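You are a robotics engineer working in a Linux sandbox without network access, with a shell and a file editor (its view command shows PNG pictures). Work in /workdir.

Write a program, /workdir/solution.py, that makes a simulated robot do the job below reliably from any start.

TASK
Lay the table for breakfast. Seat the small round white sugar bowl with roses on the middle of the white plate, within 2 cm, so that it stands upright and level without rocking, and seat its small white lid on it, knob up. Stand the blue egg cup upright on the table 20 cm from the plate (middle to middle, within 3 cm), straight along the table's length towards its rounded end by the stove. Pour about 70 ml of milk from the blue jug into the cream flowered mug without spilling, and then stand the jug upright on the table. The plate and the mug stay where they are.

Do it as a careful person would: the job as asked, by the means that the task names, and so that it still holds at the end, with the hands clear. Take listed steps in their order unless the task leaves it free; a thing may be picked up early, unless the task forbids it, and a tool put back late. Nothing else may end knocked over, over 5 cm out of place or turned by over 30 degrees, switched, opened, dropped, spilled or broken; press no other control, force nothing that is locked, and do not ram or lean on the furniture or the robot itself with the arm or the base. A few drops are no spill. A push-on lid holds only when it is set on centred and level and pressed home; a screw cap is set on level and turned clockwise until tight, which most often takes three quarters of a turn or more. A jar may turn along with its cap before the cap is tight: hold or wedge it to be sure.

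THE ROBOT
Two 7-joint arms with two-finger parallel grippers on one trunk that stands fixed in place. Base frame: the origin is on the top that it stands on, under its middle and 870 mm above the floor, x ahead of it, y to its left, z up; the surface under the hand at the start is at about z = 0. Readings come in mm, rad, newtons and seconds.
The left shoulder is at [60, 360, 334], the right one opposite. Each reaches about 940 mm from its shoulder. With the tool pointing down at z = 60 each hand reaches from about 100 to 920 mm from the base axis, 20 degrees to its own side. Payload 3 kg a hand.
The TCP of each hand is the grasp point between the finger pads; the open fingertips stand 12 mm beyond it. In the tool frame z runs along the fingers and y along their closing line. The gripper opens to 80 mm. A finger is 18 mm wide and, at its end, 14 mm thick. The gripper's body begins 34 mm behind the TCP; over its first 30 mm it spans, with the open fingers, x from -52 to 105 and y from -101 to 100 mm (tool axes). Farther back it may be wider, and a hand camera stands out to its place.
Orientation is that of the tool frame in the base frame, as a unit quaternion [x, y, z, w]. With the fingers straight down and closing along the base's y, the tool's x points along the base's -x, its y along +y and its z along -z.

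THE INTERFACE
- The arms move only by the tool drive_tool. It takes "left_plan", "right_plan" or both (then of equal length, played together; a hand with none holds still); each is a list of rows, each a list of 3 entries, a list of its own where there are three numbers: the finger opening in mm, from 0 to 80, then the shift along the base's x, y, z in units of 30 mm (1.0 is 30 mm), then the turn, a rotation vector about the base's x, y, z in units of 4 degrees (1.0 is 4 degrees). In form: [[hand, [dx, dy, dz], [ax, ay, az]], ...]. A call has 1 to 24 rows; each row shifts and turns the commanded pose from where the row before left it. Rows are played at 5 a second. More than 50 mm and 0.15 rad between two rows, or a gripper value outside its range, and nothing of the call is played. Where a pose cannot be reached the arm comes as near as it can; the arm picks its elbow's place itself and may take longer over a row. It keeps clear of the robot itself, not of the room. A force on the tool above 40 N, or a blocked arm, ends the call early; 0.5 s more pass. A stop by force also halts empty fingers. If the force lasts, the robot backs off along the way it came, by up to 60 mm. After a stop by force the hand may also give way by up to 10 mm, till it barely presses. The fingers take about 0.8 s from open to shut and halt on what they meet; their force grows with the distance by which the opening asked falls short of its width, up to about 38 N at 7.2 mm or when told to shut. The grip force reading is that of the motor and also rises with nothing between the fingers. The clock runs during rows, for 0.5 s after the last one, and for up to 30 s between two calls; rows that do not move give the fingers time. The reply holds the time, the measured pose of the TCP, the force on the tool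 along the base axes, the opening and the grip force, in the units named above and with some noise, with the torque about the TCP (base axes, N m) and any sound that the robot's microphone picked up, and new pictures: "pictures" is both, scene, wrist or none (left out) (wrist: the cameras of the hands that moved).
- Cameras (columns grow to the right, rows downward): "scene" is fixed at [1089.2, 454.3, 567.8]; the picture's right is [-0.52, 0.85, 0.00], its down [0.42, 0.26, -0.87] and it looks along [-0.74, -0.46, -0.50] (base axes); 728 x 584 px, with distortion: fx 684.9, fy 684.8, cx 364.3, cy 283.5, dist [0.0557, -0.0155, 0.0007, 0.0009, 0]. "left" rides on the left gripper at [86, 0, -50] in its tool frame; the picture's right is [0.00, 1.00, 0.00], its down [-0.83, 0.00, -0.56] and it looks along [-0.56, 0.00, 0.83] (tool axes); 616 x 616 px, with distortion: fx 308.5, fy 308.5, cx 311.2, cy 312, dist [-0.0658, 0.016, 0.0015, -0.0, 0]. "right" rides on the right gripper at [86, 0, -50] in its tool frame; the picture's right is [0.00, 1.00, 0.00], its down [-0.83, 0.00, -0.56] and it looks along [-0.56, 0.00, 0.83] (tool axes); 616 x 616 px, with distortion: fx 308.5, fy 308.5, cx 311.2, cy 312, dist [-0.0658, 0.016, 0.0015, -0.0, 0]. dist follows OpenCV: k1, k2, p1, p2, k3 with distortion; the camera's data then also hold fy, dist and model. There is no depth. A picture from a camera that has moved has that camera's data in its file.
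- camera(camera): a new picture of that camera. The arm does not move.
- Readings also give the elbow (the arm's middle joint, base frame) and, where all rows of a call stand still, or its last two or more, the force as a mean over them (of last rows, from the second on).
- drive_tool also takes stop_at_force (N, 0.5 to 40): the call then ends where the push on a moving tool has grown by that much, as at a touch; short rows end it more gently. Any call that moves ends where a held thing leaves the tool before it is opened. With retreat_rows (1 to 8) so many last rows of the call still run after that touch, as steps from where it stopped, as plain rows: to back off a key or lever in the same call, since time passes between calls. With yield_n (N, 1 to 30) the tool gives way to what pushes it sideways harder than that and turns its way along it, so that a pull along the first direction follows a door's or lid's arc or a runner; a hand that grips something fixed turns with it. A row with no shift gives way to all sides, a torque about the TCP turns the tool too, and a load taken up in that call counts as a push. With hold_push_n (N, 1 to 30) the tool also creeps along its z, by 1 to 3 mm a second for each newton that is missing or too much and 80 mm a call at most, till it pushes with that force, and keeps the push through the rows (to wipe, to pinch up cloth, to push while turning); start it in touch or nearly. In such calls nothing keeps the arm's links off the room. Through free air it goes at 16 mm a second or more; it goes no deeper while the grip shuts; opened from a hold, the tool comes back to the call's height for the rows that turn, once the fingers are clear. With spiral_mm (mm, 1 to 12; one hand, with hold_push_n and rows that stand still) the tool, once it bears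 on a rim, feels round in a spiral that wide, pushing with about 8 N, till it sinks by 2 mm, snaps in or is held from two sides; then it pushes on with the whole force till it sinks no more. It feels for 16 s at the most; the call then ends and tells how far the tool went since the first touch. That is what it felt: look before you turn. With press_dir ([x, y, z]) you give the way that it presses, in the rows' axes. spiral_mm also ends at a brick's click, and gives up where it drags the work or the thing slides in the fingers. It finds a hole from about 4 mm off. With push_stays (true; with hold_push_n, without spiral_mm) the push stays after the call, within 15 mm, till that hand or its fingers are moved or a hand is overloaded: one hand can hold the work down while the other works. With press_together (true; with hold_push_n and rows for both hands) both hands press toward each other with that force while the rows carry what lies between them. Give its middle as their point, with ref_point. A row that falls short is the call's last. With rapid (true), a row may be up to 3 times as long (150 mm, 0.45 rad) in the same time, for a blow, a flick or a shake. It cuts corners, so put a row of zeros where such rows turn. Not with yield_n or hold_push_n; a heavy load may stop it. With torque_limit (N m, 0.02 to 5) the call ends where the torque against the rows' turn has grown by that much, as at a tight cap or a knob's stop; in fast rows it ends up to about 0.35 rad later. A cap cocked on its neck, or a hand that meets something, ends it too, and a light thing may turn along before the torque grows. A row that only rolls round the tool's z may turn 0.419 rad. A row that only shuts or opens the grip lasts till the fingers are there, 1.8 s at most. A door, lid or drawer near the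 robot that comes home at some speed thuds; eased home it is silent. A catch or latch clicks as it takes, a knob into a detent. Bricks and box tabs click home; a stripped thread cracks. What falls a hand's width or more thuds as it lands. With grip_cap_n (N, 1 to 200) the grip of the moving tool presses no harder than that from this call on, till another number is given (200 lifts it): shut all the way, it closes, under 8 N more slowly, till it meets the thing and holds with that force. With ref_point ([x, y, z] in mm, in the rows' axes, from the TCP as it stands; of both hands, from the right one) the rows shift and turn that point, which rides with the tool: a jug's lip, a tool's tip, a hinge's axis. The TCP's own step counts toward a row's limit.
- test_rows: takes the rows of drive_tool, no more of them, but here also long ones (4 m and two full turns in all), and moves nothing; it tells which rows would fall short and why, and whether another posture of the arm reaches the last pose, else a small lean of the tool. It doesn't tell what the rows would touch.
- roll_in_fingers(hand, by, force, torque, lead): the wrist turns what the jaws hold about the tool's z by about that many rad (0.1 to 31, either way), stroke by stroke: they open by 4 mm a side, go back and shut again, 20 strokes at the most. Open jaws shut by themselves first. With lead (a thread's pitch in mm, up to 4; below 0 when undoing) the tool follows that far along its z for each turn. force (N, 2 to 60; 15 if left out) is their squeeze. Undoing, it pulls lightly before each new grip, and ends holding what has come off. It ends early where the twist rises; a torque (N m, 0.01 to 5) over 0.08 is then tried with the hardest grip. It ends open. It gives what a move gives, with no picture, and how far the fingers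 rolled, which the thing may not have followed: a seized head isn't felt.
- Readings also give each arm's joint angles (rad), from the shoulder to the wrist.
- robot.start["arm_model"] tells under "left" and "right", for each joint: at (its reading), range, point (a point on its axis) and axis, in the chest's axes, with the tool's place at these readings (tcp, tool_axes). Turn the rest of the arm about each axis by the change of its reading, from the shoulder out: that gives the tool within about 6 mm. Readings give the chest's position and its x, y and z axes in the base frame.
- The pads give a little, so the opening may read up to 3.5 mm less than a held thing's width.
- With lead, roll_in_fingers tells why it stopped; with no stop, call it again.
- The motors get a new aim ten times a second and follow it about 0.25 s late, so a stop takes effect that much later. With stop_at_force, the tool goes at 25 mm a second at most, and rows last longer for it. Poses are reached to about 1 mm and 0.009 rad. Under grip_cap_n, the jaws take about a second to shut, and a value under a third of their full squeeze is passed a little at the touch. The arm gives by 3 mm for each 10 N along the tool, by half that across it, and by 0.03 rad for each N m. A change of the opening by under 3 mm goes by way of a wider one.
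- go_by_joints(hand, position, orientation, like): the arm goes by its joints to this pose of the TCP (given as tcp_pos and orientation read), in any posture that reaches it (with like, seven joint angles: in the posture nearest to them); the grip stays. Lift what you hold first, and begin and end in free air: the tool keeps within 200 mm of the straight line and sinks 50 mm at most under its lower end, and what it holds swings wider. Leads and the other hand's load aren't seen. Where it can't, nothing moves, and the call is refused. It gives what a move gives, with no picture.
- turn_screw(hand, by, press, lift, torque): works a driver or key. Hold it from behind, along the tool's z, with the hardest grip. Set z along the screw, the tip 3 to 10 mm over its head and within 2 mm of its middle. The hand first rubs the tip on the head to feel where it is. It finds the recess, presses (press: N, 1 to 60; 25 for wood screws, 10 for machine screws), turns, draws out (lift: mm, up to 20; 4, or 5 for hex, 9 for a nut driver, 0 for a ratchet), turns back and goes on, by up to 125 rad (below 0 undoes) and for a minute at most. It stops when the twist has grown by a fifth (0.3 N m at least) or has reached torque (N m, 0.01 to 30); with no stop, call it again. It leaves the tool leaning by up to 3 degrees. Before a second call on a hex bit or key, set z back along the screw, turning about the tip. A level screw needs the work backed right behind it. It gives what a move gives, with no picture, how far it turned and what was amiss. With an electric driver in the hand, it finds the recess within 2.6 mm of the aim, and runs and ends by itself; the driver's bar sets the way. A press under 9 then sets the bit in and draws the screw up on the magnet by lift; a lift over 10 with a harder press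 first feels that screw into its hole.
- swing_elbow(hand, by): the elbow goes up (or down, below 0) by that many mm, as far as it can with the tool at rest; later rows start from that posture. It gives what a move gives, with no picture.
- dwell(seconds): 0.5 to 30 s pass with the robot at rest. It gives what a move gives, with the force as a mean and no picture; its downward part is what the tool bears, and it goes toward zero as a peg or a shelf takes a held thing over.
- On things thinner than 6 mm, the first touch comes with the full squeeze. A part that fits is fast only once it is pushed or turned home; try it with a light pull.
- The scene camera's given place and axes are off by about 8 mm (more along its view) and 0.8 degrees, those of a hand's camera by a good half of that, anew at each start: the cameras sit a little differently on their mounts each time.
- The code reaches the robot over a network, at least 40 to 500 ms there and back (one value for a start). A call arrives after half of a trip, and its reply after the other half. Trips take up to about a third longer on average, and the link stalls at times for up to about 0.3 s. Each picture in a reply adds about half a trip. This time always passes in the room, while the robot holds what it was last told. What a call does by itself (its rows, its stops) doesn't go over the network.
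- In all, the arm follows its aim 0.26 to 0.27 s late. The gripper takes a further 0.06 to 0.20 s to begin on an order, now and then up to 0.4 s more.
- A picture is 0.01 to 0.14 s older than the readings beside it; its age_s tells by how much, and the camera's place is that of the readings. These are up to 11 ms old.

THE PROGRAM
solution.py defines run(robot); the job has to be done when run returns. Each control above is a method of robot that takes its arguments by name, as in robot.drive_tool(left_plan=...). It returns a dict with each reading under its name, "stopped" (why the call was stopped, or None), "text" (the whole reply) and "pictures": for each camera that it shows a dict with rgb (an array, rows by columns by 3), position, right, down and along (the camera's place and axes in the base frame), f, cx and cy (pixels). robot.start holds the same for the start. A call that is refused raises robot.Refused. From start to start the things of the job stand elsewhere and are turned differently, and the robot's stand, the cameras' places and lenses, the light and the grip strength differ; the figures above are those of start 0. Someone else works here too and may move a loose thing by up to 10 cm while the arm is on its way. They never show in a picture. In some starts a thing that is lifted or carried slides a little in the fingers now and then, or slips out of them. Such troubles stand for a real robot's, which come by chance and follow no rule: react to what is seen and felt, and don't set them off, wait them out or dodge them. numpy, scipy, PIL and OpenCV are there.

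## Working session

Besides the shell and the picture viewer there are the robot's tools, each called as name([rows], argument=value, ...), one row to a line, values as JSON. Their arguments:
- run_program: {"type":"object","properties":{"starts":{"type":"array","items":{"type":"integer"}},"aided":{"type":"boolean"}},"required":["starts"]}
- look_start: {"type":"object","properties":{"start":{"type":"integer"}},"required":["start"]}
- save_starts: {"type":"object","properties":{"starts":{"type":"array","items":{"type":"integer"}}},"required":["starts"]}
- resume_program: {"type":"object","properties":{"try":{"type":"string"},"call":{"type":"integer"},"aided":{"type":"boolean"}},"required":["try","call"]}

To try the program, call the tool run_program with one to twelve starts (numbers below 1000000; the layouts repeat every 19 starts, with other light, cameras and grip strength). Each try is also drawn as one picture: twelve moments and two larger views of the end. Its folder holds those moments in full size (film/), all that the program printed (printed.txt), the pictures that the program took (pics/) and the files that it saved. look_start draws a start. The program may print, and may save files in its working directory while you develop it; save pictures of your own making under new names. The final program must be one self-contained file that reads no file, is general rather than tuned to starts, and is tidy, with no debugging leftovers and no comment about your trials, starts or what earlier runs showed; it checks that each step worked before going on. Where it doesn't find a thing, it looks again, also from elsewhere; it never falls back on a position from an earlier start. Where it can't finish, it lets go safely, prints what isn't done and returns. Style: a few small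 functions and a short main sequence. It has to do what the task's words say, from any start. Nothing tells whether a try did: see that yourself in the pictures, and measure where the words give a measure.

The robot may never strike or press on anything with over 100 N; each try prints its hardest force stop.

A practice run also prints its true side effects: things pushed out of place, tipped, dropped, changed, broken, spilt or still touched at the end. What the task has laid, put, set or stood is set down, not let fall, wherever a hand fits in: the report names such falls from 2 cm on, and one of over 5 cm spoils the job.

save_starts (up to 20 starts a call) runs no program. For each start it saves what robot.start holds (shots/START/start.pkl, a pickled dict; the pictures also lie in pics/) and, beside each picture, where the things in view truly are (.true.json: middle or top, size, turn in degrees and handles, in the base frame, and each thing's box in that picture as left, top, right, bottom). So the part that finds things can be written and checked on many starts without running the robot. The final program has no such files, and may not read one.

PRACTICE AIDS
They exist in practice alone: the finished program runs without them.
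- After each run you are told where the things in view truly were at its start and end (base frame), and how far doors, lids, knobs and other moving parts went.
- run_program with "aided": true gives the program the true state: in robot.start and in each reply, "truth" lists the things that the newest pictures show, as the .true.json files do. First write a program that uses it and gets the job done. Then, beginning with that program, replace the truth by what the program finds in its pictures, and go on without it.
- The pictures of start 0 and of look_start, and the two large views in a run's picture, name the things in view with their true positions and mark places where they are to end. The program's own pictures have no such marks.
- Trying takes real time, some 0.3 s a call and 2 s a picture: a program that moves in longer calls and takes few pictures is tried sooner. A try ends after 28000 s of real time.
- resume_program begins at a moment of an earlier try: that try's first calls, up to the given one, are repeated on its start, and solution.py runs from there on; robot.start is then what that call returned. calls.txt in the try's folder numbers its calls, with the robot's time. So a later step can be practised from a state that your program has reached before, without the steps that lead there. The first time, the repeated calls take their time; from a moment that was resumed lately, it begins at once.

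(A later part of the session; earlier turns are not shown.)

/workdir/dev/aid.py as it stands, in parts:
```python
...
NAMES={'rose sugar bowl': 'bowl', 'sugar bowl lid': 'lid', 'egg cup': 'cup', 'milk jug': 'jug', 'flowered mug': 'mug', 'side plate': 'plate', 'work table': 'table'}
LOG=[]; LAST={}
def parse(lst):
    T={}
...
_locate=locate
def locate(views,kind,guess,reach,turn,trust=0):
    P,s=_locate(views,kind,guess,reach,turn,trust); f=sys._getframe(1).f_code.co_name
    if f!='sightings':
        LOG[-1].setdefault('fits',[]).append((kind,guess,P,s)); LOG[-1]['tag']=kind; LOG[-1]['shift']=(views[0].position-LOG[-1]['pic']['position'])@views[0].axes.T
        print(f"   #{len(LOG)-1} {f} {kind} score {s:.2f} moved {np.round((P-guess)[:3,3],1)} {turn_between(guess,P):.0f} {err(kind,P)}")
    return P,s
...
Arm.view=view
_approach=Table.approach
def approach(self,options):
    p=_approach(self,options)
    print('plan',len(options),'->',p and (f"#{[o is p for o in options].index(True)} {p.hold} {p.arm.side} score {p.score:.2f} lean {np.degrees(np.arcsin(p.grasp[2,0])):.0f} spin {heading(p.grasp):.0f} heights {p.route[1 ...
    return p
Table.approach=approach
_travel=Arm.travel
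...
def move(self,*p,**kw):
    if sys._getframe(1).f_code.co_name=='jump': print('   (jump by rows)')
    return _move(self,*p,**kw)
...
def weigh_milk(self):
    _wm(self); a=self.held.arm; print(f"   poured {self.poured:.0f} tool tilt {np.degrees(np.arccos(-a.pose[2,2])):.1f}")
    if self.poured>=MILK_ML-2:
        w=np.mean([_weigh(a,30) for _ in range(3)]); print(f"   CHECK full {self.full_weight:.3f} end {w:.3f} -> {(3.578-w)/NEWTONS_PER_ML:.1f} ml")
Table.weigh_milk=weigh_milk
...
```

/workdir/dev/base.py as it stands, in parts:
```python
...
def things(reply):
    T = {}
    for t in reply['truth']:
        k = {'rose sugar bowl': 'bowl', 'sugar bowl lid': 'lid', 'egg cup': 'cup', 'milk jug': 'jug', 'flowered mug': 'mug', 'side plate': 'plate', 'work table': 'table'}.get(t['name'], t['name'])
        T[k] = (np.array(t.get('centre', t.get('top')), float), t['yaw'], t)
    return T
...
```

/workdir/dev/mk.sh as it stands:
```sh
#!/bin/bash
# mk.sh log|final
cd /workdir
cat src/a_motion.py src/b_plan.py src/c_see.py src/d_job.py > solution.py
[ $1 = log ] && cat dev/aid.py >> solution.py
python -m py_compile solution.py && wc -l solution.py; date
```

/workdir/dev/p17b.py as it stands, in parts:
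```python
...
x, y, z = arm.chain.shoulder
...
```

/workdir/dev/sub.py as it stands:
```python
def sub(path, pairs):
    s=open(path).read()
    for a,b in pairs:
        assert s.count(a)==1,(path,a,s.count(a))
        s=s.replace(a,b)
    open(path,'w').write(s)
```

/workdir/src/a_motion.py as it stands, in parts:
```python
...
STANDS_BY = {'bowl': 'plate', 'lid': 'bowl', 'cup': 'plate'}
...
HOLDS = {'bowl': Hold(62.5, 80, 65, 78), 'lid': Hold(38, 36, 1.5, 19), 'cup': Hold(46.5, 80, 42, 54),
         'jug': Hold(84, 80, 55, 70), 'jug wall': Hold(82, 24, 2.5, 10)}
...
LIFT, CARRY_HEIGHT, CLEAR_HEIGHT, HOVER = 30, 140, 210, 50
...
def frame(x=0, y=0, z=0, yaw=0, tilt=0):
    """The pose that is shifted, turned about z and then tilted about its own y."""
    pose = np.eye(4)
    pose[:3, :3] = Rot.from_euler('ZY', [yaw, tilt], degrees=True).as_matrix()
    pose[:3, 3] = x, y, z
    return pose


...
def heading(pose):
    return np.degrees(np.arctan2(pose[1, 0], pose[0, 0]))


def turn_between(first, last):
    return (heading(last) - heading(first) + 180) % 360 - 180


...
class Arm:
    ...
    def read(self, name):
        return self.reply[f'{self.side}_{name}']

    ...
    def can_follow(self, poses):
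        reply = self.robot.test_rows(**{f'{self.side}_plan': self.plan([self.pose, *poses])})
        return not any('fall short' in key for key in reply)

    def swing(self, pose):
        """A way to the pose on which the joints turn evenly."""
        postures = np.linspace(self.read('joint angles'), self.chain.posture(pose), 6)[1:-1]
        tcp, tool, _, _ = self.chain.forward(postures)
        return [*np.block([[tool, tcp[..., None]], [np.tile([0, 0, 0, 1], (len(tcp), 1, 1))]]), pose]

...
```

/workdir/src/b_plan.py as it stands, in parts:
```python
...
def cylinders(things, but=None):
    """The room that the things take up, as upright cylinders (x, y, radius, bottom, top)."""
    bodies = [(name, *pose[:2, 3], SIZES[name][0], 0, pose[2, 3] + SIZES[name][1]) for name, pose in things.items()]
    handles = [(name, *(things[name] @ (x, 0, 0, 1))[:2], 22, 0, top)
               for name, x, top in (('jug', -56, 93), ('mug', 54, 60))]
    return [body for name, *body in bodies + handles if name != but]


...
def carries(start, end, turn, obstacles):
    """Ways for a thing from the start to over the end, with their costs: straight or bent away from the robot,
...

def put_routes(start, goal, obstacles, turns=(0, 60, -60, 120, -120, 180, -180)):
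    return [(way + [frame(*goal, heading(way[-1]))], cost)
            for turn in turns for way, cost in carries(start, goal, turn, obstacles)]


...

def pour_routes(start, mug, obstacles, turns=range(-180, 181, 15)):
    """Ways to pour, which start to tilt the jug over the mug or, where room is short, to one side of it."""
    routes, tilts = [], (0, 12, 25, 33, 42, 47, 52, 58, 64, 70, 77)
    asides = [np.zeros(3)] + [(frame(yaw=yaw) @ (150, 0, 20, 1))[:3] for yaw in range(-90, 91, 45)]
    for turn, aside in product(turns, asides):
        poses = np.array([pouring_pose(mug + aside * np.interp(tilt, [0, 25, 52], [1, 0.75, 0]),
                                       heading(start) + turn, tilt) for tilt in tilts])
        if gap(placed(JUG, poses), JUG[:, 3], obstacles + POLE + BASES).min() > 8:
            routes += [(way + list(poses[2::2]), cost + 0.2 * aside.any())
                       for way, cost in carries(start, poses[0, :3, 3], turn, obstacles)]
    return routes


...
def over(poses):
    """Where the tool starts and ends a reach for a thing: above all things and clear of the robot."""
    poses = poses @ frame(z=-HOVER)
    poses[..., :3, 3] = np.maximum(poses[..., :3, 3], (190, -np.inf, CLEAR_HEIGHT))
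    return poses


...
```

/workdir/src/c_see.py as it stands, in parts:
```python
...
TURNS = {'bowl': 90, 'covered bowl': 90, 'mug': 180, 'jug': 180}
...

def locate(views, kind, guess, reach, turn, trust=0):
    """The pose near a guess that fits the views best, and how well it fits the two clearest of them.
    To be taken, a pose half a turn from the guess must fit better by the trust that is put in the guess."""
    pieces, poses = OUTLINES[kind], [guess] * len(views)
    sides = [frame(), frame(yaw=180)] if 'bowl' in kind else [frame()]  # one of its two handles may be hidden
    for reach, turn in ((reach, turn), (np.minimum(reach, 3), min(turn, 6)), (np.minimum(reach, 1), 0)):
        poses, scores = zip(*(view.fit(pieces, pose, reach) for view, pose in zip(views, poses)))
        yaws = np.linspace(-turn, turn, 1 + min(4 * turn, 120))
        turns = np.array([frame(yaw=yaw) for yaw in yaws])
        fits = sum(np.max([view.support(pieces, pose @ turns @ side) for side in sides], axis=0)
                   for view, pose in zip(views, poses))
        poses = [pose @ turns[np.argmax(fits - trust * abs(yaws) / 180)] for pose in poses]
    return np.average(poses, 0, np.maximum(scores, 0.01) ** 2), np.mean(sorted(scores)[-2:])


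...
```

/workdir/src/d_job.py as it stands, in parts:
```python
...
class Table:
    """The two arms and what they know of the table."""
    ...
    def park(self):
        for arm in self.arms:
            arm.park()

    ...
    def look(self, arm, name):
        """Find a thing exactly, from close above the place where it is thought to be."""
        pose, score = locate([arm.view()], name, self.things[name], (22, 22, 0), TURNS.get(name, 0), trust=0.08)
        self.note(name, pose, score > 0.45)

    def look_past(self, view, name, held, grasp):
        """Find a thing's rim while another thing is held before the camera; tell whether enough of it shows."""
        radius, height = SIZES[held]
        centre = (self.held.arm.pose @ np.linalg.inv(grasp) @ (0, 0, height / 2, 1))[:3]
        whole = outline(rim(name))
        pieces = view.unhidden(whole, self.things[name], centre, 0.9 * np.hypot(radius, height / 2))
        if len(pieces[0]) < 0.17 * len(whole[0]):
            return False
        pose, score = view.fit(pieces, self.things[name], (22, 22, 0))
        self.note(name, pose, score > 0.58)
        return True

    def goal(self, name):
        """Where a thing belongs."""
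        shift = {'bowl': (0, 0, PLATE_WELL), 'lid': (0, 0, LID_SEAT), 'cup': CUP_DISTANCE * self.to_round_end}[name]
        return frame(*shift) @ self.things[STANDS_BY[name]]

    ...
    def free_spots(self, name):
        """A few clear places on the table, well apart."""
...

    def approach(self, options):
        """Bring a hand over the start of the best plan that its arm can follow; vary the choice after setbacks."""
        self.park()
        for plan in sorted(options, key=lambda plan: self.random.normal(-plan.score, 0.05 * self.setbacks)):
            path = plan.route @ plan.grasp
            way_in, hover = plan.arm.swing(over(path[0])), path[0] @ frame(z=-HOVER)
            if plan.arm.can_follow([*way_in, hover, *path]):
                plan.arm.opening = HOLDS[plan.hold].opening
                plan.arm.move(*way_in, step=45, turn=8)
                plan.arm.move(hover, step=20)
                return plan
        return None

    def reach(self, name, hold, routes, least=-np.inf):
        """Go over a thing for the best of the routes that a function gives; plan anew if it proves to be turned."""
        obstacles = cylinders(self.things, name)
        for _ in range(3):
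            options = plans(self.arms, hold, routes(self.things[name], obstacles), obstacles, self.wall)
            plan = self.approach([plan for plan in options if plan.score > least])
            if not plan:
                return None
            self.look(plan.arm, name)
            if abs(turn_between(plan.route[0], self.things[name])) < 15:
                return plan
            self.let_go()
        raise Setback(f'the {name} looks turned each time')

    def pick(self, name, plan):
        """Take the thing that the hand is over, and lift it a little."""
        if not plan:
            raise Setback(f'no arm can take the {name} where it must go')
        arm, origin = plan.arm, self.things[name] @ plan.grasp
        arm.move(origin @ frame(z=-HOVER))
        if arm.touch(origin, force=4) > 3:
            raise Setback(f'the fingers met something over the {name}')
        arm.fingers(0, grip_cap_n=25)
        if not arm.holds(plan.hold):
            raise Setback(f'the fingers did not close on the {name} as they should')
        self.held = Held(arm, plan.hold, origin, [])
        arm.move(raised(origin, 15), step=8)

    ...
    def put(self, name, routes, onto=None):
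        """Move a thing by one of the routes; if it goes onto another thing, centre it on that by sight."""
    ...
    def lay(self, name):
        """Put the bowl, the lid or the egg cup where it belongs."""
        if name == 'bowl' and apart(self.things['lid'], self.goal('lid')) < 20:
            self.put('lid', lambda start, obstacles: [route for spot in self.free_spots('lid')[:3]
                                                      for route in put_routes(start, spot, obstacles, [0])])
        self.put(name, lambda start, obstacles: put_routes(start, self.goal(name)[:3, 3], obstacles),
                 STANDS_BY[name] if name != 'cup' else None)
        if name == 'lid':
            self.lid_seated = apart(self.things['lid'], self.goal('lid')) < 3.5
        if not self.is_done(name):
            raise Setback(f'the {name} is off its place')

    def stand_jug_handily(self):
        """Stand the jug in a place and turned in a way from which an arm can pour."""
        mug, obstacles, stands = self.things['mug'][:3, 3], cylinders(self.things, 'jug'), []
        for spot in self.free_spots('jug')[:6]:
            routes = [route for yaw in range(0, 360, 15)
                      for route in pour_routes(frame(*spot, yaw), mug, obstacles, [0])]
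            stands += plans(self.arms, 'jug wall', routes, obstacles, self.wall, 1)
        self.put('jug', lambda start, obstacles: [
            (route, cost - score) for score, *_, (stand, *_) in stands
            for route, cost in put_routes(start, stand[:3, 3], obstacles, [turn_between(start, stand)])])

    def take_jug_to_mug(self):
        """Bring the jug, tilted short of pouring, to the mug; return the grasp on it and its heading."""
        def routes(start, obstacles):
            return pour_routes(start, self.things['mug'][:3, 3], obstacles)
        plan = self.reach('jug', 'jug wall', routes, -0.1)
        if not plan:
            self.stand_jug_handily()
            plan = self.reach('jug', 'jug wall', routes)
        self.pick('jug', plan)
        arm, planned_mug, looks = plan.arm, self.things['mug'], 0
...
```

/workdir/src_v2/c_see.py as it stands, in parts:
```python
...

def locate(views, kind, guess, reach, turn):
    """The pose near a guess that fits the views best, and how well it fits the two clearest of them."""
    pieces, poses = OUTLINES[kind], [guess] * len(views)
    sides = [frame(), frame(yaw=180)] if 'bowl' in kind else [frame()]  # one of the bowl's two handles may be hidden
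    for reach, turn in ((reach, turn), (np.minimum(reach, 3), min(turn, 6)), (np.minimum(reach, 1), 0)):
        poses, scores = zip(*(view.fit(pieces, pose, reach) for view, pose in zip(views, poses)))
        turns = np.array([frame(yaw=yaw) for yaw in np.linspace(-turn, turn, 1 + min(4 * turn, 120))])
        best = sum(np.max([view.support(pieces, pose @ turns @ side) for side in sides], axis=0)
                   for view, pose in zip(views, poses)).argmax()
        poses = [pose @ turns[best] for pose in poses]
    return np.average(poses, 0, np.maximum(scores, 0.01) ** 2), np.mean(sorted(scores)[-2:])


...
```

View /workdir/dev/show.png

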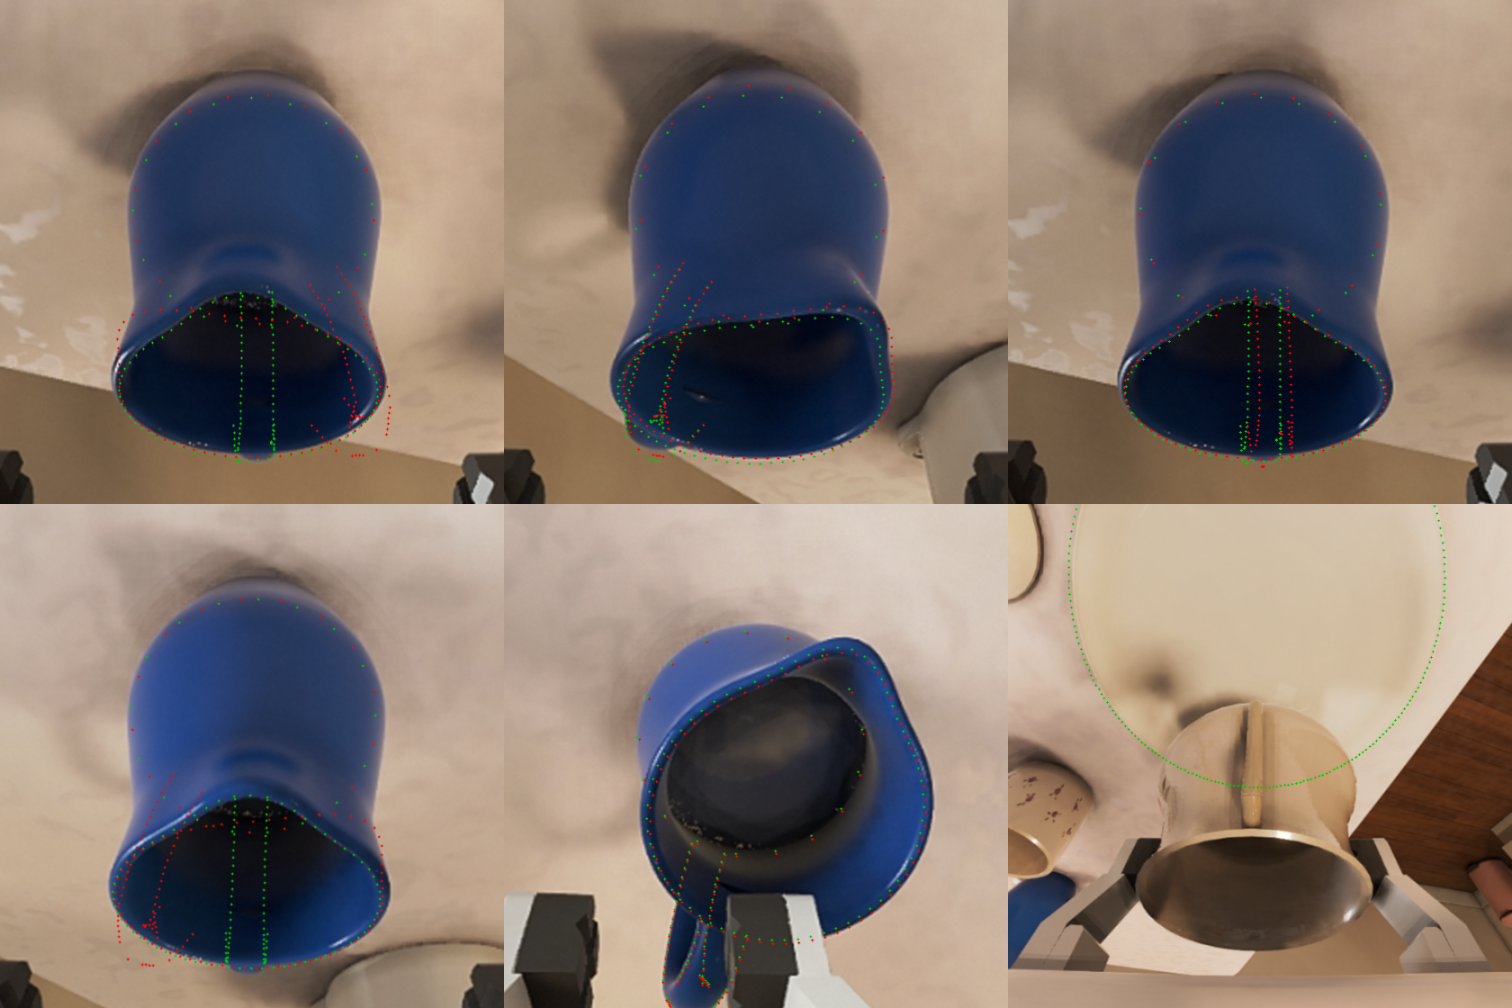

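```bash
cd /workdir; python - <<'E'
import sys; sys.path.insert(0,'dev')
from sub import sub
sub('src/c_see.py',[
('''def locate(views, kind, guess, reach, turn, trust=0):
    """The pose near a guess that fits the views best, and how well it fits the two clearest of them.
    To be taken, a pose half a turn from the guess must fit better by the trust that is put in the guess."""
''','''def locate(views, kind, guess, reach, turn):
    """The pose near a guess that fits the views best, and how well it fits the two clearest of them."""
'''),
('''        poses = [pose @ turns[np.argmax(fits - trust * abs(yaws) / 180)] for pose in poses]
''','''        best = np.argmax(fits - 0.03 * abs(yaws) / max(turn, 15))  # of turns that fit alike, the least
        poses = [pose @ turns[best] for pose in poses]
''')])
sub('src/b_plan.py',[
('''def put_routes(start, goal, obstacles, turns=(0, 60, -60, 120, -120, 180, -180)):
    return [(way + [frame(*goal, heading(way[-1]))], cost)
            for turn in turns for way, cost in carries(start, goal, turn, obstacles)]
''','''def put_routes(things, name, goal, turns=(0, 60, -60, 120, -120, 180, -180)):
    """Ways to set a thing down at a place, with their costs."""
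    return [(way + [frame(*goal, heading(way[-1]))], cost)
            for turn in turns for way, cost in carries(things[name], goal, turn, cylinders(things, name))]
'''),
('''def pour_routes(start, mug, obstacles, turns=range(-180, 181, 15)):
    """Ways to pour, which start to tilt the jug over the mug or, where room is short, to one side of it."""
''','''def pour_routes(things, start, turns=range(-180, 181, 15)):
    """Ways to pour, which start to tilt the jug over the mug or, where room is short, to one side of it."""
    mug, obstacles = things['mug'][:3, 3], cylinders(things, 'jug')
'''),
])
s=open('src/d_job.py').read()
a=s.index("    def approach(self, options):"); b=s.index("    def pick(self, name, plan):")
s=s[:a]+'''    def reach(self, name, hold, routes, least=-np.inf):
        """Bring a hand over a thing for the best plan that its arm can follow; vary the choice after setbacks."""
        options = plans(self.arms, hold, routes, cylinders(self.things, name), self.wall)
        self.park()
        for plan in sorted(options, key=lambda plan: self.random.normal(-plan.score, 0.05 * self.setbacks)):
            path = plan.route @ plan.grasp
            way_in, hover = plan.arm.swing(over(path[0])), path[0] @ frame(z=-HOVER)
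            if plan.score > least and plan.arm.can_follow([*way_in, hover, *path]):
                plan.arm.opening = HOLDS[plan.hold].opening
                plan.arm.move(*way_in, step=45, turn=8)
                plan.arm.move(hover, step=20)
                return plan
        return None

'''+s[b:]
open('src/d_job.py','w').write(s)
sub('src/d_job.py',[
("(22, 22, 0), TURNS.get(name, 0), trust=0.08)","(22, 22, 0), 15 * (name in TURNS))"),
("score > 0.58)","score > 0.5)"),
('''        arm, origin = plan.arm, self.things[name] @ plan.grasp
''','''        self.look(plan.arm, name)
        arm, origin = plan.arm, self.things[name] @ plan.grasp
'''),
('''            self.put('lid', lambda start, obstacles: [route for spot in self.free_spots('lid')[:3]
                                                      for route in put_routes(start, spot, obstacles, [0])])
        self.put(name, lambda start, obstacles: put_routes(start, self.goal(name)[:3, 3], obstacles),
                 STANDS_BY[name] if name != 'cup' else None)
''','''            self.put('lid', [route for spot in self.free_spots('lid')[:3]
                             for route in put_routes(self.things, 'lid', spot, [0])])
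        self.put(name, put_routes(self.things, name, self.goal(name)[:3, 3]), name != 'cup' and STANDS_BY[name])
'''),
('''        mug, obstacles, stands = self.things['mug'][:3, 3], cylinders(self.things, 'jug'), []
        for spot in self.free_spots('jug')[:6]:
            routes = [route for yaw in range(0, 360, 15)
                      for route in pour_routes(frame(*spot, yaw), mug, obstacles, [0])]
            stands += plans(self.arms, 'jug wall', routes, obstacles, self.wall, 1)
        self.put('jug', lambda start, obstacles: [
            (route, cost - score) for score, *_, (stand, *_) in stands
            for route, cost in put_routes(start, stand[:3, 3], obstacles, [turn_between(start, stand)])])
''','''        routes = []
        for spot in self.free_spots('jug')[:6]:
            pours = [route for yaw in range(0, 360, 15) for route in pour_routes(self.things, frame(*spot, yaw), [0])]
            for pour in plans(self.arms, 'jug wall', pours, cylinders(self.things, 'jug'), self.wall, 1):
                turn = turn_between(self.things['jug'], pour.route[0])
                routes += [(route, cost - pour.score) for route, cost in put_routes(self.things, 'jug', spot, [turn])]
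        self.put('jug', routes)
'''),
('''        def routes(start, obstacles):
            return pour_routes(start, self.things['mug'][:3, 3], obstacles)
        plan = self.reach('jug', 'jug wall', routes, -0.1)
        if not plan:
            self.stand_jug_handily()
            plan = self.reach('jug', 'jug wall', routes)
''','''        plan = self.reach('jug', 'jug wall', pour_routes(self.things, self.things['jug']), least=-0.1)
        if not plan:
            self.stand_jug_handily()
            plan = self.reach('jug', 'jug wall', pour_routes(self.things, self.things['jug']))
'''),
])
sub('dev/aid.py',[("def locate(views,kind,guess,reach,turn,trust=0):\n    P,s=_locate(views,kind,guess,reach,turn,trust)","def locate(views,kind,guess,reach,turn):\n    P,s=_locate(views,kind,guess,reach,turn)"),
('''_approach=Table.approach
def approach(self,options):
    p=_approach(self,options)
''','''_plans=plans
def plans(*a):
    LAST['options']=_plans(*a); return LAST['options']
_approach=Table.reach
def approach(self,*a,**k):
    p=_approach(self,*a,**k); options=LAST['options']
'''),("Table.approach=approach","Table.reach=approach")])
E
dev/mk.sh log; awk 'length>120 {print FILENAME": "FNR": "length}' src/*.py; cat dev/plan_test.py; time python dev/see_test.py $(ls runs | grep -E '^03[12]_') | cut -c1-200
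```

```text
940 solution.py
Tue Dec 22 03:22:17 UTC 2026
import sys,time; sys.path.insert(0,'dev')
exec(open('src/a_motion.py').read()+open('src/b_plan.py').read())
from lay import *
class R: pass
TAB={11:110,16:-40}
def desc(P):
    z=P.grasp[:3,2]; return f"{P.arm.side[0]} lean{np.degrees(np.arccos(-z[2])):.0f} sp{heading(P.grasp):.0f} h{P.route[1,2,3]:.0f} {P.score:.2f}"
def setup(s):
    r=R(); r.start=pickle.load(open(f'shots/{s}/start.pkl','rb'))
    arms=[Arm(r,'left'),Arm(r,'right')]
    T=layout(s,frame); tab=T.pop('table',None); ty=tab[1,3] if tab is not None else TAB[s]
    sg=1 if s in (6,8,15) else -1
    return arms,T,np.array([0,-sg,-sg*ty+600+130]),sg
if __name__=='__main__':
  for s in eval(sys.argv[1]):
    arms,T,wall,sg=setup(s)
    out=[]; t0=time.time()
    p=T['plate'][:3,3]
    for name,goal,pour in [('bowl',[p[0],p[1],6],0),('lid',[p[0],p[1],81],0),('cup',[p[0],p[1]+sg*200,0],0),('jug',T['mug'][:3,3],1)]:
        ob=cylinders(T,name)
        P=plans(arms,'jug wall' if pour else name,(pour_routes if pour else put_routes)(T[name],goal,ob),ob,wall) if pour or len(sys.argv)<3 else []
        out.append(f"{name} "+(desc(P[0])+f' ({len(P)})' if P else 'NONE'))
        if pour and (not P or P[0].score<.3):
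            sp=[frame(x,y,0,yaw) for x in (300,450) for y in (-300,0,300) for yaw in range(0,360,15)]
            P=plans(arms,'jug wall',[r for q in sp for r in pour_routes(q,goal,ob,[0])],ob,wall); out.append('relayed '+(' ; '.join(desc(q)+f' {q.route[0,:2,3]} {heading(q.route[0]):.0f}' for q in P[:3]) if P else 'NONE'))
        if not pour: T[name]=frame(*goal)
    print(s,' | '.join(out),round(time.time()-t0,1),flush=True)
031_start38 [-0.4 -2.1 -5. ] [-4.3 -0.9  0.5]
   bowl 0.77/0.55 d1 y-0 | cup 0.76/0.00 d3 | jug 0.87/0.00 d3 y-2 | lid 0.91/0.00 d1 | mug 0.82/0.63 d6 y0 | plate 0.95/0.00 d1 | end (90, 644) 12 s
   bowl 0.67/0.55 d1 y-0 | cup 0.89/0.72 d2 | jug 0.86/0.00 d2 y-3 | lid 0.00/0.75 d1 | mug 0.78/0.00 d6 y0 | plate 0.94/0.00 d1 | end (90, 644) 12 s
031_start39 [ 3.4 -3.6 -0.9] [1.4 1.2 2.6]
   bowl 0.79/0.56 d3 y2 | cup 0.81/0.00 d2 | jug 0.87/0.00 d3 y0 | lid 0.80/0.66 d4 | mug 0.80/0.58 d1 y0 | plate 0.89/0.00 d3 | end (91, 630) 12 s
   bowl 0.56/0.00 d3 y0 | cup 0.83/0.68 d2 | jug 0.87/0.00 d4 y-1 | lid 0.00/0.74 d4 | mug 0.75/0.00 d1 y0 | plate 0.88/0.00 d3 | end (91, 630) 12 s
031_start41 [-4.9 -4.2  3.8] [ 3.8 -1.5  3.8]
   bowl 0.75/0.60 d1 y-8 | cup 0.81/0.00 d3 | jug 0.88/0.00 d3 y-0 | lid 0.87/0.00 d1 | mug 0.88/0.62 d4 y2 | plate 0.91/0.00 d2 | end (90, 643) 11 s
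   bowl 0.64/0.00 d1 y0 | cup 0.89/0.00 d1 | jug 0.88/0.00 d2 y0 | lid 0.00/0.77 d1 | mug 0.81/0.00 d4 y2 | plate 0.89/0.00 d2 | end (90, 643) 12 s
031_start42 [ 1.9  2.2 -7.4] [-5.   4.  -5.2]
   bowl 0.83/0.60 d4 y-4 | cup 0.82/0.00 d5 | jug 0.82/0.00 d2 y2 | lid 0.88/0.00 d5 | mug 0.79/0.00 d7 y2 | plate 0.95/0.00 d3 | end (91, 641) 12 s
   bowl 0.64/0.00 d2 y5 | cup 0.83/0.59 d3 | jug 0.79/0.00 d2 y-1 | lid 0.00/0.70 d4 | mug 0.76/0.00 d6 y2 | plate 0.94/0.00 d4 | end (91, 635) 12 s
031_start43 [ 0.5  3.9 -1.6] [-4.2  1.2 -1.1]
   bowl 0.79/0.55 d3 y-0 | cup 0.84/0.00 d4 | jug 0.83/0.00 d1 y2 | lid 0.88/0.00 d2 | mug 0.82/0.65 d3 y0 | plate 0.96/0.00 d2 | end (90, 640) 10 s
   bowl 0.71/0.54 d2 y0 | cup 0.81/0.00 d3 | jug 0.84/0.00 d1 y3 | lid 0.00/0.00 d2 | mug 0.80/0.00 d3 y-0 | plate 0.95/0.00 d2 | end (90, 640) 10 s
032_start46 [ 3.2 -1.4 -3.1] [ 0.1  2.2 -5.8]
   bowl 0.75/0.61 d2 y-4 | cup 0.79/0.62 d0 | jug 0.91/0.00 d3 y-1 | lid 0.88/0.00 d1 | mug 0.85/0.00 d1 y-2 | plate 0.89/0.00 d1 | end (90, 638) 10 s
   bowl 0.69/0.00 d1 y-7 | cup 0.85/0.60 d1 | jug 0.89/0.00 d3 y1 | lid 0.00/0.80 d1 | mug 0.74/0.00 d3 y-2 | plate 0.85/0.00 d2 | end (90, 638) 11 s
032_start47 [ 1.1 -2.  -5.2] [-1.   8.   6.5]
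   bowl 0.80/0.59 d1 y8 | cup 0.85/0.00 d3 | jug 0.88/0.00 d1 y-0 | lid 0.91/0.00 d5 | mug 0.82/0.00 d3 y0 | plate 0.95/0.00 d2 | end (90, 644) 10 s
   bowl 0.63/0.52 d2 y-11 | cup 0.74/0.00 d1 | jug 0.88/0.00 d2 y0 | lid 0.00/0.70 d2 | mug 0.78/0.00 d3 y0 | plate 0.94/0.00 d2 | end (90, 644) 11 s
032_start49 [ 2.8  4.3 -1.4] [-2.4  0.5 -1.8]
   bowl 0.81/0.49 d2 y-2 | cup 0.82/0.00 d1 | jug 0.80/0.00 d1 y2 | lid 0.84/0.00 d1 | mug 0.78/0.00 d4 y-2 | plate 0.95/0.00 d3 | end (90, 628) 10 s
   bowl 0.67/0.00 d2 y-2 | cup 0.88/0.00 d0 | jug 0.82/0.00 d4 y0 | lid 0.00/0.87 d2 | mug 0.76/0.00 d4 y-2 | plate 0.94/0.00 d3 | end (90, 628) 10 s
032_start50 [ 4.2  1.5 -6.7] [ 3.9  4.3 -1.8]
   bowl 0.66/0.58 d6 y-14 | cup 0.84/0.61 d4 | jug 0.89/0.00 d3 y-0 | lid 0.81/0.89 d2 | mug 0.69/0.00 d2 y-3 | plate 0.90/0.00 d4 | end (90, 638) 11 s
   bowl 0.60/0.00 d5 y4 | cup 0.81/0.74 d4 | jug 0.84/0.00 d1 y-0 | lid 0.00/0.79 d4 | mug 0.70/0.00 d1 y2 | plate 0.92/0.00 d4 | end (90, 638) 11 s
032_start51 [-1.9 -1.9 -0.9] [ 4.3 -1.5 -9.4]
   bowl 0.76/0.61 d1 y-5 | cup 0.83/0.00 d4 | jug 0.74/0.00 d1 y-2 | lid 0.87/0.00 d2 | mug 0.86/0.00 d2 y-1 | plate 0.97/0.00 d4 | end (90, 640) 10 s
   bowl 0.69/0.00 d3 y2 | cup 0.77/0.00 d2 | jug 0.77/0.00 d1 y0 | lid 0.00/0.87 d5 | mug 0.78/0.00 d0 y-2 | plate 0.97/0.00 d4 | end (90, 640) 10 s
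032_start53 [ 2.2 -1.4 -4.2] [ 1.8  2.4 -0.9]
   bowl 0.70/0.71 d2 y-5 | cup 0.84/0.71 d3 | jug 0.84/0.00 d5 y0 | lid 0.89/0.62 d4 | mug 0.82/0.00 d3 y0 | plate 0.92/0.00 d3 | end (90, 637) 11 s
   bowl 0.68/0.00 d3 y-4 | cup 0.87/0.73 d2 | jug 0.85/0.00 d5 y-2 | lid 0.00/0.68 d3 | mug 0.77/0.00 d4 y0 | plate 0.92/0.00 d2 | end (90, 637) 12 s
032_start54 [ 6.   3.6 -8.8] [-2.1  1.1 -1.6]
   bowl 0.65/0.54 d4 y-4 | cup 0.81/0.00 d1 | jug 0.85/0.00 d3 y-0 | lid 0.87/0.00 d4 | mug 0.75/0.00 d3 y-2 | plate 0.90/0.00 d3 | end (90, 638) 12 s
   bowl 0.71/0.00 d4 y5 | cup 0.85/0.59 d2 | jug 0.85/0.00 d3 y-1 | lid 0.00/0.00 d3 | mug 0.70/0.00 d3 y0 | plate 0.89/0.00 d3 | end (89, 641) 11 s
032_start56 [3.  0.5 3.4] [-2.1 -3.6 -3.1]
   bowl 0.75/0.55 d1 y-3 | cup 0.80/0.70 d2 | jug 0.89/0.00 d3 y-0 | lid 0.82/0.00 d3 | mug 0.86/0.59 d4 y1 | plate 0.93/0.00 d1 | end (90, 636) 11 s
   bowl 0.65/0.00 d2 y0 | cup 0.86/0.66 d2 | jug 0.89/0.00 d4 y1 | lid 0.00/0.82 d2 | mug 0.82/0.00 d4 y1 | plate 0.93/0.00 d1 | end (90, 642) 11 s
real	6m33.367s
user	6m37.305s
sys	0m4.021s
```

```bash
cd /workdir; python - <<'E'
import sys; sys.path.insert(0,'dev')
from sub import sub
sub('src/d_job.py',[("""        self.put(name, put_routes(self.things, name, self.goal(name)[:3, 3]), name != 'cup' and STANDS_BY[name])
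""","""        onto = None if name == 'cup' else STANDS_BY[name]
        self.put(name, put_routes(self.things, name, self.goal(name)[:3, 3]), onto)
""")])
sub('dev/aid.py',[("LOG=[]; LAST={}\n","""LOG=[]; LAST={}; _print=print; DETAIL=open('detail.txt','w')
def print(*a):
    _print(*a,file=DETAIL,flush=True); s=' '.join(map(str,a))
    if s.startswith(('Setback','The table','Not done','Traceback','   CHECK')): _print(s if s[0]=='T' else s[:150])
"""),("range(3)]); print(f\"   CHECK","range(2)]); print(f\"   CHECK")])
E
cat > dev/margins.py <<'E'
import sys,re,glob,collections
S=collections.defaultdict(list)
for d in sorted(sum([glob.glob(f'/workdir/runs/{r}*') for r in sys.argv[1:]],[])):
    for l in open(d+'/detail.txt'):
        m=re.search(r'#(\d+) (look|grasp_seen|past) (\w+) .*score ([\d.]+) moved \[(.*?)\].*err \[(.*?)\](?: yaw (-?\d+))?',l)
        if m:
            e=[float(x) for x in m[6].split()]; S[m[2],m[3]].append((float(m[4]),round((e[0]**2+e[1]**2)**.5,1),abs(int(m[7] or 0)),d.split('start')[1]+'#'+m[1]))
        if 'STOP' in l or 'jump by' in l or 'side force' in l or 'None' in l and l.startswith('plan'): print(d.split('/')[-1],l.strip()[:170])
        m=re.search(r'contact (-?[\d.]+)',l)
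        if m and abs(float(m[1]))>4: print(d.split('/')[-1],l.strip())
for k,v in sorted(S.items()):
    print(k,len(v),'low',[(x[0],x[3]) for x in sorted(v)[:4]],'err',[(x[1],x[3]) for x in sorted(v,key=lambda x:-x[1])[:3]],'yaw',max((x[2],x[3]) for x in v))
E
dev/mk.sh log
```

```text
944 solution.py
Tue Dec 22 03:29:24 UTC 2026
```

run_program(starts=[63,69,71,74,61,59,64,67,57,70,72,75], aided=true)

```text
start 63: the program ran to its end; ended at 617 s after 171 calls; force stops 0; side effects: none; picture: runs/033_start63/film.png
truly, at the start (base frame, mm): rose sugar bowl middle [244.0, 457.0, 39.0], turned -124.0 degrees; side plate top [478.0, -44.0, 6.0], turned 0.0 degrees; sugar bowl lid middle [407.0, 341.0, 21.0], turned 103.0 degrees; egg cup middle [335.0, -42.0, 31.0], turned 170.0 degrees; work table top [250.0, -10.0, 0.0], turned 0.0 degrees; milk jug middle [509.0, -324.0, 50.0], turned 145.0 degrees; flowered mug middle [256.0, -389.0, 32.0], turned -125.0 degrees; side plate middle [478.0, -44.0, 10.0], turned 0.0 degrees
truly, at the end (base frame, mm): rose sugar bowl middle [481.0, -42.0, 45.0], turned -122.0 degrees; sugar bowl lid middle [483.0, -42.0, 102.0], turned 103.0 degrees; egg cup middle [478.0, 154.0, 31.0], turned 168.0 degrees; work table top [250.0, -10.0, 0.0], turned 0.0 degrees; milk jug middle [238.0, -178.0, 50.0], turned -89.0 degrees; flowered mug middle [256.0, -389.0, 32.0], turned -125.0 degrees
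   CHECK full 3.580 end 2.860 -> 71.1 ml
The table is laid.

start 69: the program ran to its end; ended at 566 s after 163 calls; force stops 0; side effects: none; picture: runs/033_start69/film.png
truly, at the start (base frame, mm): rose sugar bowl middle [503.0, -465.0, 39.0], turned 173.0 degrees; side plate top [236.0, -31.0, 6.0], turned -180.0 degrees; sugar bowl lid middle [517.0, -345.0, 21.0], turned 71.0 degrees; egg cup middle [434.0, -117.0, 31.0], turned 83.0 degrees; work table top [200.0, -40.0, 0.0], turned -180.0 degrees; milk jug middle [283.0, 427.0, 50.0], turned 114.0 degrees; flowered mug middle [486.0, 105.0, 32.0], turned -151.0 degrees
truly, at the end (base frame, mm): rose sugar bowl middle [238.0, -30.0, 45.0], turned 169.0 degrees; sugar bowl lid middle [237.0, -31.0, 102.0], turned 64.0 degrees; egg cup middle [238.0, -229.0, 31.0], turned 82.0 degrees; work table top [200.0, -40.0, 0.0], turned -180.0 degrees; milk jug middle [354.0, 335.0, 50.0], turned 156.0 degrees; flowered mug middle [486.0, 105.0, 32.0], turned -151.0 degrees
   CHECK full 3.595 end 2.940 -> 63.2 ml
The table is laid.

start 71: the program ran to its end; ended at 566 s after 162 calls; force stops 0; side effects: none; picture: runs/033_start71/film.png
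truly, at the start (base frame, mm): rose sugar bowl middle [339.0, -373.0, 39.0], turned -150.0 degrees; side plate top [177.0, -27.0, 6.0], turned 180.0 degrees; sugar bowl lid middle [286.0, -237.0, 21.0], turned 154.0 degrees; egg cup middle [391.0, -74.0, 31.0], turned 111.0 degrees; work table top [200.0, -40.0, 0.0], turned 180.0 degrees; milk jug middle [18.0, 219.0, 50.0], turned -132.0 degrees; flowered mug middle [393.0, 184.0, 32.0], turned -48.0 degrees
truly, at the end (base frame, mm): rose sugar bowl middle [177.0, -26.0, 45.0], turned -149.0 degrees; sugar bowl lid middle [177.0, -26.0, 102.0], turned -180.0 degrees; egg cup middle [179.0, -226.0, 31.0], turned 110.0 degrees; work table top [200.0, -40.0, 0.0], turned 180.0 degrees; milk jug middle [476.0, -64.0, 50.0], turned -90.0 degrees; flowered mug middle [393.0, 184.0, 32.0], turned -48.0 degrees
   CHECK full 3.600 end 2.935 -> 63.7 ml
The table is laid.

start 74: the program ran to its end; ended at 627 s after 189 calls; force stops 0; side effects: none; picture: runs/033_start74/film.png
truly, at the start (base frame, mm): rose sugar bowl middle [25.0, -152.0, 39.0], turned -45.0 degrees; side plate top [164.0, 34.0, 6.0], turned -180.0 degrees; sugar bowl lid middle [336.0, -136.0, 21.0], turned -163.0 degrees; egg cup middle [436.0, 90.0, 31.0], turned -141.0 degrees; milk jug middle [254.0, 499.0, 50.0], turned 72.0 degrees; flowered mug middle [471.0, 387.0, 32.0], turned -55.0 degrees
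truly, at the end (base frame, mm): rose sugar bowl middle [172.0, 36.0, 45.0], turned -47.0 degrees; side plate top [164.0, 34.0, 6.0], turned -180.0 degrees; sugar bowl lid middle [173.0, 35.0, 102.0], turned 180.0 degrees; egg cup middle [165.0, -165.0, 31.0], turned -140.0 degrees; work table top [200.0, 60.0, 0.0], turned -180.0 degrees; milk jug middle [491.0, 133.0, 50.0], turned 27.0 degrees; flowered mug middle [471.0, 387.0, 32.0], turned -55.0 degrees
   CHECK full 3.570 end 2.855 -> 71.6 ml
The table is laid.

start 61: the program ran to its end; ended at 585 s after 163 calls; force stops 0; side effects: none; picture: runs/033_start61/film.png
truly, at the start (base frame, mm): rose sugar bowl middle [166.0, 77.0, 39.0], turned -97.0 degrees; side plate top [290.0, 301.0, 6.0], turned 180.0 degrees; sugar bowl lid middle [523.0, 45.0, 21.0], turned -100.0 degrees; egg cup middle [524.0, 195.0, 31.0], turned 125.0 degrees; work table top [250.0, 110.0, 0.0], turned 180.0 degrees; milk jug middle [52.0, 616.0, 50.0], turned -8.0 degrees; flowered mug middle [446.0, 620.0, 32.0], turned 4.0 degrees
truly, at the end (base frame, mm): rose sugar bowl middle [290.0, 304.0, 45.0], turned -103.0 degrees; sugar bowl lid middle [290.0, 304.0, 102.0], turned -100.0 degrees; egg cup middle [290.0, 100.0, 31.0], turned 125.0 degrees; work table top [250.0, 110.0, 0.0], turned 180.0 degrees; milk jug middle [481.0, -61.0, 50.0], turned 54.0 degrees; flowered mug middle [446.0, 620.0, 32.0], turned 4.0 degrees
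   CHECK full 3.600 end 2.900 -> 67.1 ml
The table is laid.

start 59: the program ran to its end; ended at 777 s after 211 calls; force stops 0; side effects: none; picture: runs/033_start59/film.png
truly, at the start (base frame, mm): rose sugar bowl middle [214.0, -600.0, 39.0], turned -136.0 degrees; side plate top [275.0, -380.0, 6.0], turned -180.0 degrees; sugar bowl lid middle [412.0, -590.0, 21.0], turned 22.0 degrees; egg cup middle [525.0, -354.0, 31.0], turned -78.0 degrees; work table top [250.0, -190.0, 0.0], turned -180.0 degrees; milk jug middle [74.0, -139.0, 50.0], turned -11.0 degrees; flowered mug middle [458.0, -88.0, 32.0], turned -35.0 degrees
truly, at the end (base frame, mm): rose sugar bowl middle [262.0, -379.0, 45.0], turned -26.0 degrees; side plate top [275.0, -380.0, 6.0], turned -180.0 degrees; sugar bowl lid middle [262.0, -379.0, 102.0], turned 0.0 degrees; egg cup middle [277.0, -577.0, 31.0], turned -75.0 degrees; work table top [250.0, -190.0, 0.0], turned -180.0 degrees; milk jug middle [71.0, -147.0, 50.0], turned -7.0 degrees; flowered mug middle [458.0, -88.0, 32.0], turned -35.0 degrees
Setback: the bowl does not sit in the fingers as it should.
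Setback: the right arm stopped: stopped in row 9 (right hand): the held thing left the tool; the commanded pose is now the measured one.
   CHECK full 3.595 end 2.880 -> 69.1 ml
The table is laid.

start 64: the program ran to its end; ended at 487 s after 141 calls; force stops 0; side effects: none; picture: runs/033_start64/film.png
truly, at the start (base frame, mm): rose sugar bowl middle [270.0, -344.0, 39.0], turned -22.0 degrees; side plate top [285.0, -140.0, 6.0], turned -180.0 degrees; sugar bowl lid middle [387.0, -477.0, 21.0], turned -176.0 degrees; egg cup middle [522.0, -292.0, 31.0], turned 102.0 degrees; work table top [250.0, 60.0, 0.0], turned -180.0 degrees; milk jug middle [322.0, 239.0, 50.0], turned -25.0 degrees; flowered mug middle [416.0, 74.0, 32.0], turned -48.0 degrees; side plate middle [285.0, -140.0, 10.0], turned -180.0 degrees
truly, at the end (base frame, mm): rose sugar bowl middle [280.0, -137.0, 45.0], turned -23.0 degrees; side plate top [285.0, -140.0, 6.0], turned -180.0 degrees; sugar bowl lid middle [279.0, -137.0, 102.0], turned -150.0 degrees; egg cup middle [284.0, -341.0, 31.0], turned 102.0 degrees; work table top [250.0, 60.0, 0.0], turned -180.0 degrees; milk jug middle [320.0, 238.0, 50.0], turned -24.0 degrees; flowered mug middle [416.0, 74.0, 32.0], turned -48.0 degrees
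   CHECK full 3.550 end 2.840 -> 73.1 ml
The table is laid.

start 67: the program ran to its end; ended at 1049 s after 356 calls; force stops 0; side effects: none; picture: runs/033_start67/film.png
truly, at the start (base frame, mm): rose sugar bowl middle [93.0, -196.0, 39.0], turned -142.0 degrees; side plate top [291.0, 54.0, 6.0], turned -180.0 degrees; sugar bowl lid middle [386.0, -328.0, 21.0], turned -105.0 degrees; egg cup middle [542.0, -71.0, 31.0], turned -52.0 degrees; work table top [250.0, 110.0, 0.0], turned -180.0 degrees; milk jug middle [439.0, 403.0, 50.0], turned 100.0 degrees; flowered mug middle [553.0, 142.0, 32.0], turned -36.0 degrees; side plate middle [291.0, 54.0, 10.0], turned -180.0 degrees
truly, at the end (base frame, mm): rose sugar bowl middle [288.0, 47.0, 45.0], turned -74.0 degrees; side plate top [291.0, 54.0, 6.0], turned -180.0 degrees; sugar bowl lid middle [286.0, 49.0, 102.0], turned -43.0 degrees; egg cup middle [288.0, -146.0, 31.0], turned -52.0 degrees; work table top [250.0, 110.0, 0.0], turned -180.0 degrees; milk jug middle [451.0, 327.0, 50.0], turned 119.0 degrees; flowered mug middle [553.0, 142.0, 32.0], turned -36.0 degrees
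Setback: the bowl does not sit in the fingers as it should.
Setback: the bowl does not sit in the fingers as it should.
Setback: the bowl does not sit in the fingers as it should.
Setback: the bowl does not sit in the fingers as it should.
Setback: the bowl is not where it was.
Setback: the bowl does not sit in the fingers as it should.
Setback: the left arm stopped: stopped in row 14 (left hand): the held thing left the tool; the commanded pose is now the measured one.
   CHECK full 3.570 end 2.850 -> 72.1 ml
The table is laid.

start 57: the program ran to its end; ended at 527 s after 143 calls; force stops 0; side effects: none; picture: runs/033_start57/film.png
truly, at the start (base frame, mm): rose sugar bowl middle [330.0, -481.0, 39.0], turned 155.0 degrees; side plate top [332.0, -149.0, 6.0], turned -180.0 degrees; sugar bowl lid middle [364.0, -340.0, 21.0], turned 121.0 degrees; egg cup middle [530.0, 69.0, 31.0], turned 0.0 degrees; work table top [250.0, -40.0, 0.0], turned -180.0 degrees; milk jug middle [314.0, 202.0, 50.0], turned -175.0 degrees; flowered mug middle [514.0, 369.0, 32.0], turned 129.0 degrees; side plate middle [332.0, -149.0, 10.0], turned -180.0 degrees
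truly, at the end (base frame, mm): rose sugar bowl middle [335.0, -151.0, 45.0], turned 154.0 degrees; sugar bowl lid middle [335.0, -152.0, 102.0], turned 124.0 degrees; egg cup middle [333.0, -349.0, 31.0], turned 1.0 degrees; work table top [250.0, -40.0, 0.0], turned -180.0 degrees; milk jug middle [314.0, 204.0, 50.0], turned -174.0 degrees; flowered mug middle [514.0, 369.0, 32.0], turned 129.0 degrees
   CHECK full 3.590 end 2.920 -> 65.1 ml
The table is laid.

start 70: the program ran to its end; ended at 769 s after 247 calls; force stops 0; side effects: none; picture: runs/033_start70/film.png
truly, at the start (base frame, mm): rose sugar bowl middle [224.0, -146.0, 39.0], turned 110.0 degrees; side plate top [142.0, 155.0, 6.0], turned 180.0 degrees; sugar bowl lid middle [417.0, -189.0, 21.0], turned 71.0 degrees; egg cup middle [343.0, 76.0, 31.0], turned 46.0 degrees; work table top [250.0, 60.0, 0.0], turned 180.0 degrees; milk jug middle [284.0, 601.0, 50.0], turned 105.0 degrees; flowered mug middle [372.0, 410.0, 32.0], turned -49.0 degrees
truly, at the end (base frame, mm): rose sugar bowl middle [139.0, 154.0, 45.0], turned 57.0 degrees; sugar bowl lid middle [140.0, 154.0, 102.0], turned 71.0 degrees; egg cup middle [141.0, -45.0, 31.0], turned 44.0 degrees; work table top [250.0, 60.0, 0.0], turned 180.0 degrees; milk jug middle [267.0, 593.0, 50.0], turned 93.0 degrees; flowered mug middle [372.0, 410.0, 32.0], turned -49.0 degrees
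Setback: the bowl does not sit in the fingers as it should.
Setback: the bowl does not sit in the fingers as it should.
Setback: the left arm stopped: stopped in row 7 (left hand): the held thing left the tool; the commanded pose is now the measured one.
   CHECK full 3.570 end 2.900 -> 67.1 ml
Setback: not seen standing: jug.
The table is laid.

start 72: the program ran to its end; ended at 620 s after 203 calls; force stops 0; side effects: none; picture: runs/033_start72/film.png
truly, at the start (base frame, mm): rose sugar bowl middle [511.0, 414.0, 39.0], turned 88.0 degrees; side plate top [408.0, 2.0, 6.0], turned 0.0 degrees; sugar bowl lid middle [333.0, 335.0, 21.0], turned 107.0 degrees; egg cup middle [256.0, 135.0, 31.0], turned 64.0 degrees; work table top [250.0, 90.0, 0.0], turned 0.0 degrees; milk jug middle [403.0, -385.0, 50.0], turned -6.0 degrees; flowered mug middle [183.0, -5.0, 32.0], turned 36.0 degrees; side plate middle [408.0, 2.0, 10.0], turned 0.0 degrees
truly, at the end (base frame, mm): rose sugar bowl middle [409.0, 1.0, 45.0], turned 85.0 degrees; sugar bowl lid middle [409.0, 1.0, 102.0], turned 117.0 degrees; egg cup middle [409.0, 201.0, 31.0], turned 63.0 degrees; work table top [250.0, 90.0, 0.0], turned 0.0 degrees; milk jug middle [361.0, -279.0, 50.0], turned 13.0 degrees; flowered mug middle [183.0, -5.0, 32.0], turned 36.0 degrees
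Setback: the right arm stopped: stopped in row 9 (right hand): the held thing left the tool; the commanded pose is now the measured one.
Setback: the right arm stopped: stopped in row 12 (right hand): the held thing left the tool; the commanded pose is now the measured one.
   CHECK full 3.565 end 2.905 -> 66.6 ml
The table is laid.

start 75: the program ran to its end; ended at 538 s after 163 calls; force stops 1, the hardest at 40 N; side effects: none; picture: runs/033_start75/film.png
truly, at the start (base frame, mm): rose sugar bowl middle [289.0, -272.0, 39.0], turned 141.0 degrees; side plate top [328.0, -68.0, 6.0], turned -180.0 degrees; sugar bowl lid middle [447.0, -340.0, 21.0], turned 103.0 degrees; egg cup middle [485.0, 103.0, 31.0], turned 125.0 degrees; work table top [250.0, 10.0, 0.0], turned -180.0 degrees; milk jug middle [358.0, 431.0, 50.0], turned -33.0 degrees; flowered mug middle [287.0, 119.0, 32.0], turned 131.0 degrees; side plate middle [328.0, -68.0, 10.0], turned -180.0 degrees
truly, at the end (base frame, mm): rose sugar bowl middle [330.0, -71.0, 45.0], turned 135.0 degrees; sugar bowl lid middle [329.0, -70.0, 102.0], turned -90.0 degrees; egg cup middle [332.0, -269.0, 31.0], turned 125.0 degrees; work table top [250.0, 10.0, 0.0], turned -180.0 degrees; milk jug middle [356.0, 426.0, 50.0], turned -32.0 degrees; flowered mug middle [287.0, 119.0, 32.0], turned 131.0 degrees
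Setback: the bowl is not where it was.
   CHECK full 3.555 end 2.840 -> 73.1 ml
The table is laid.
```

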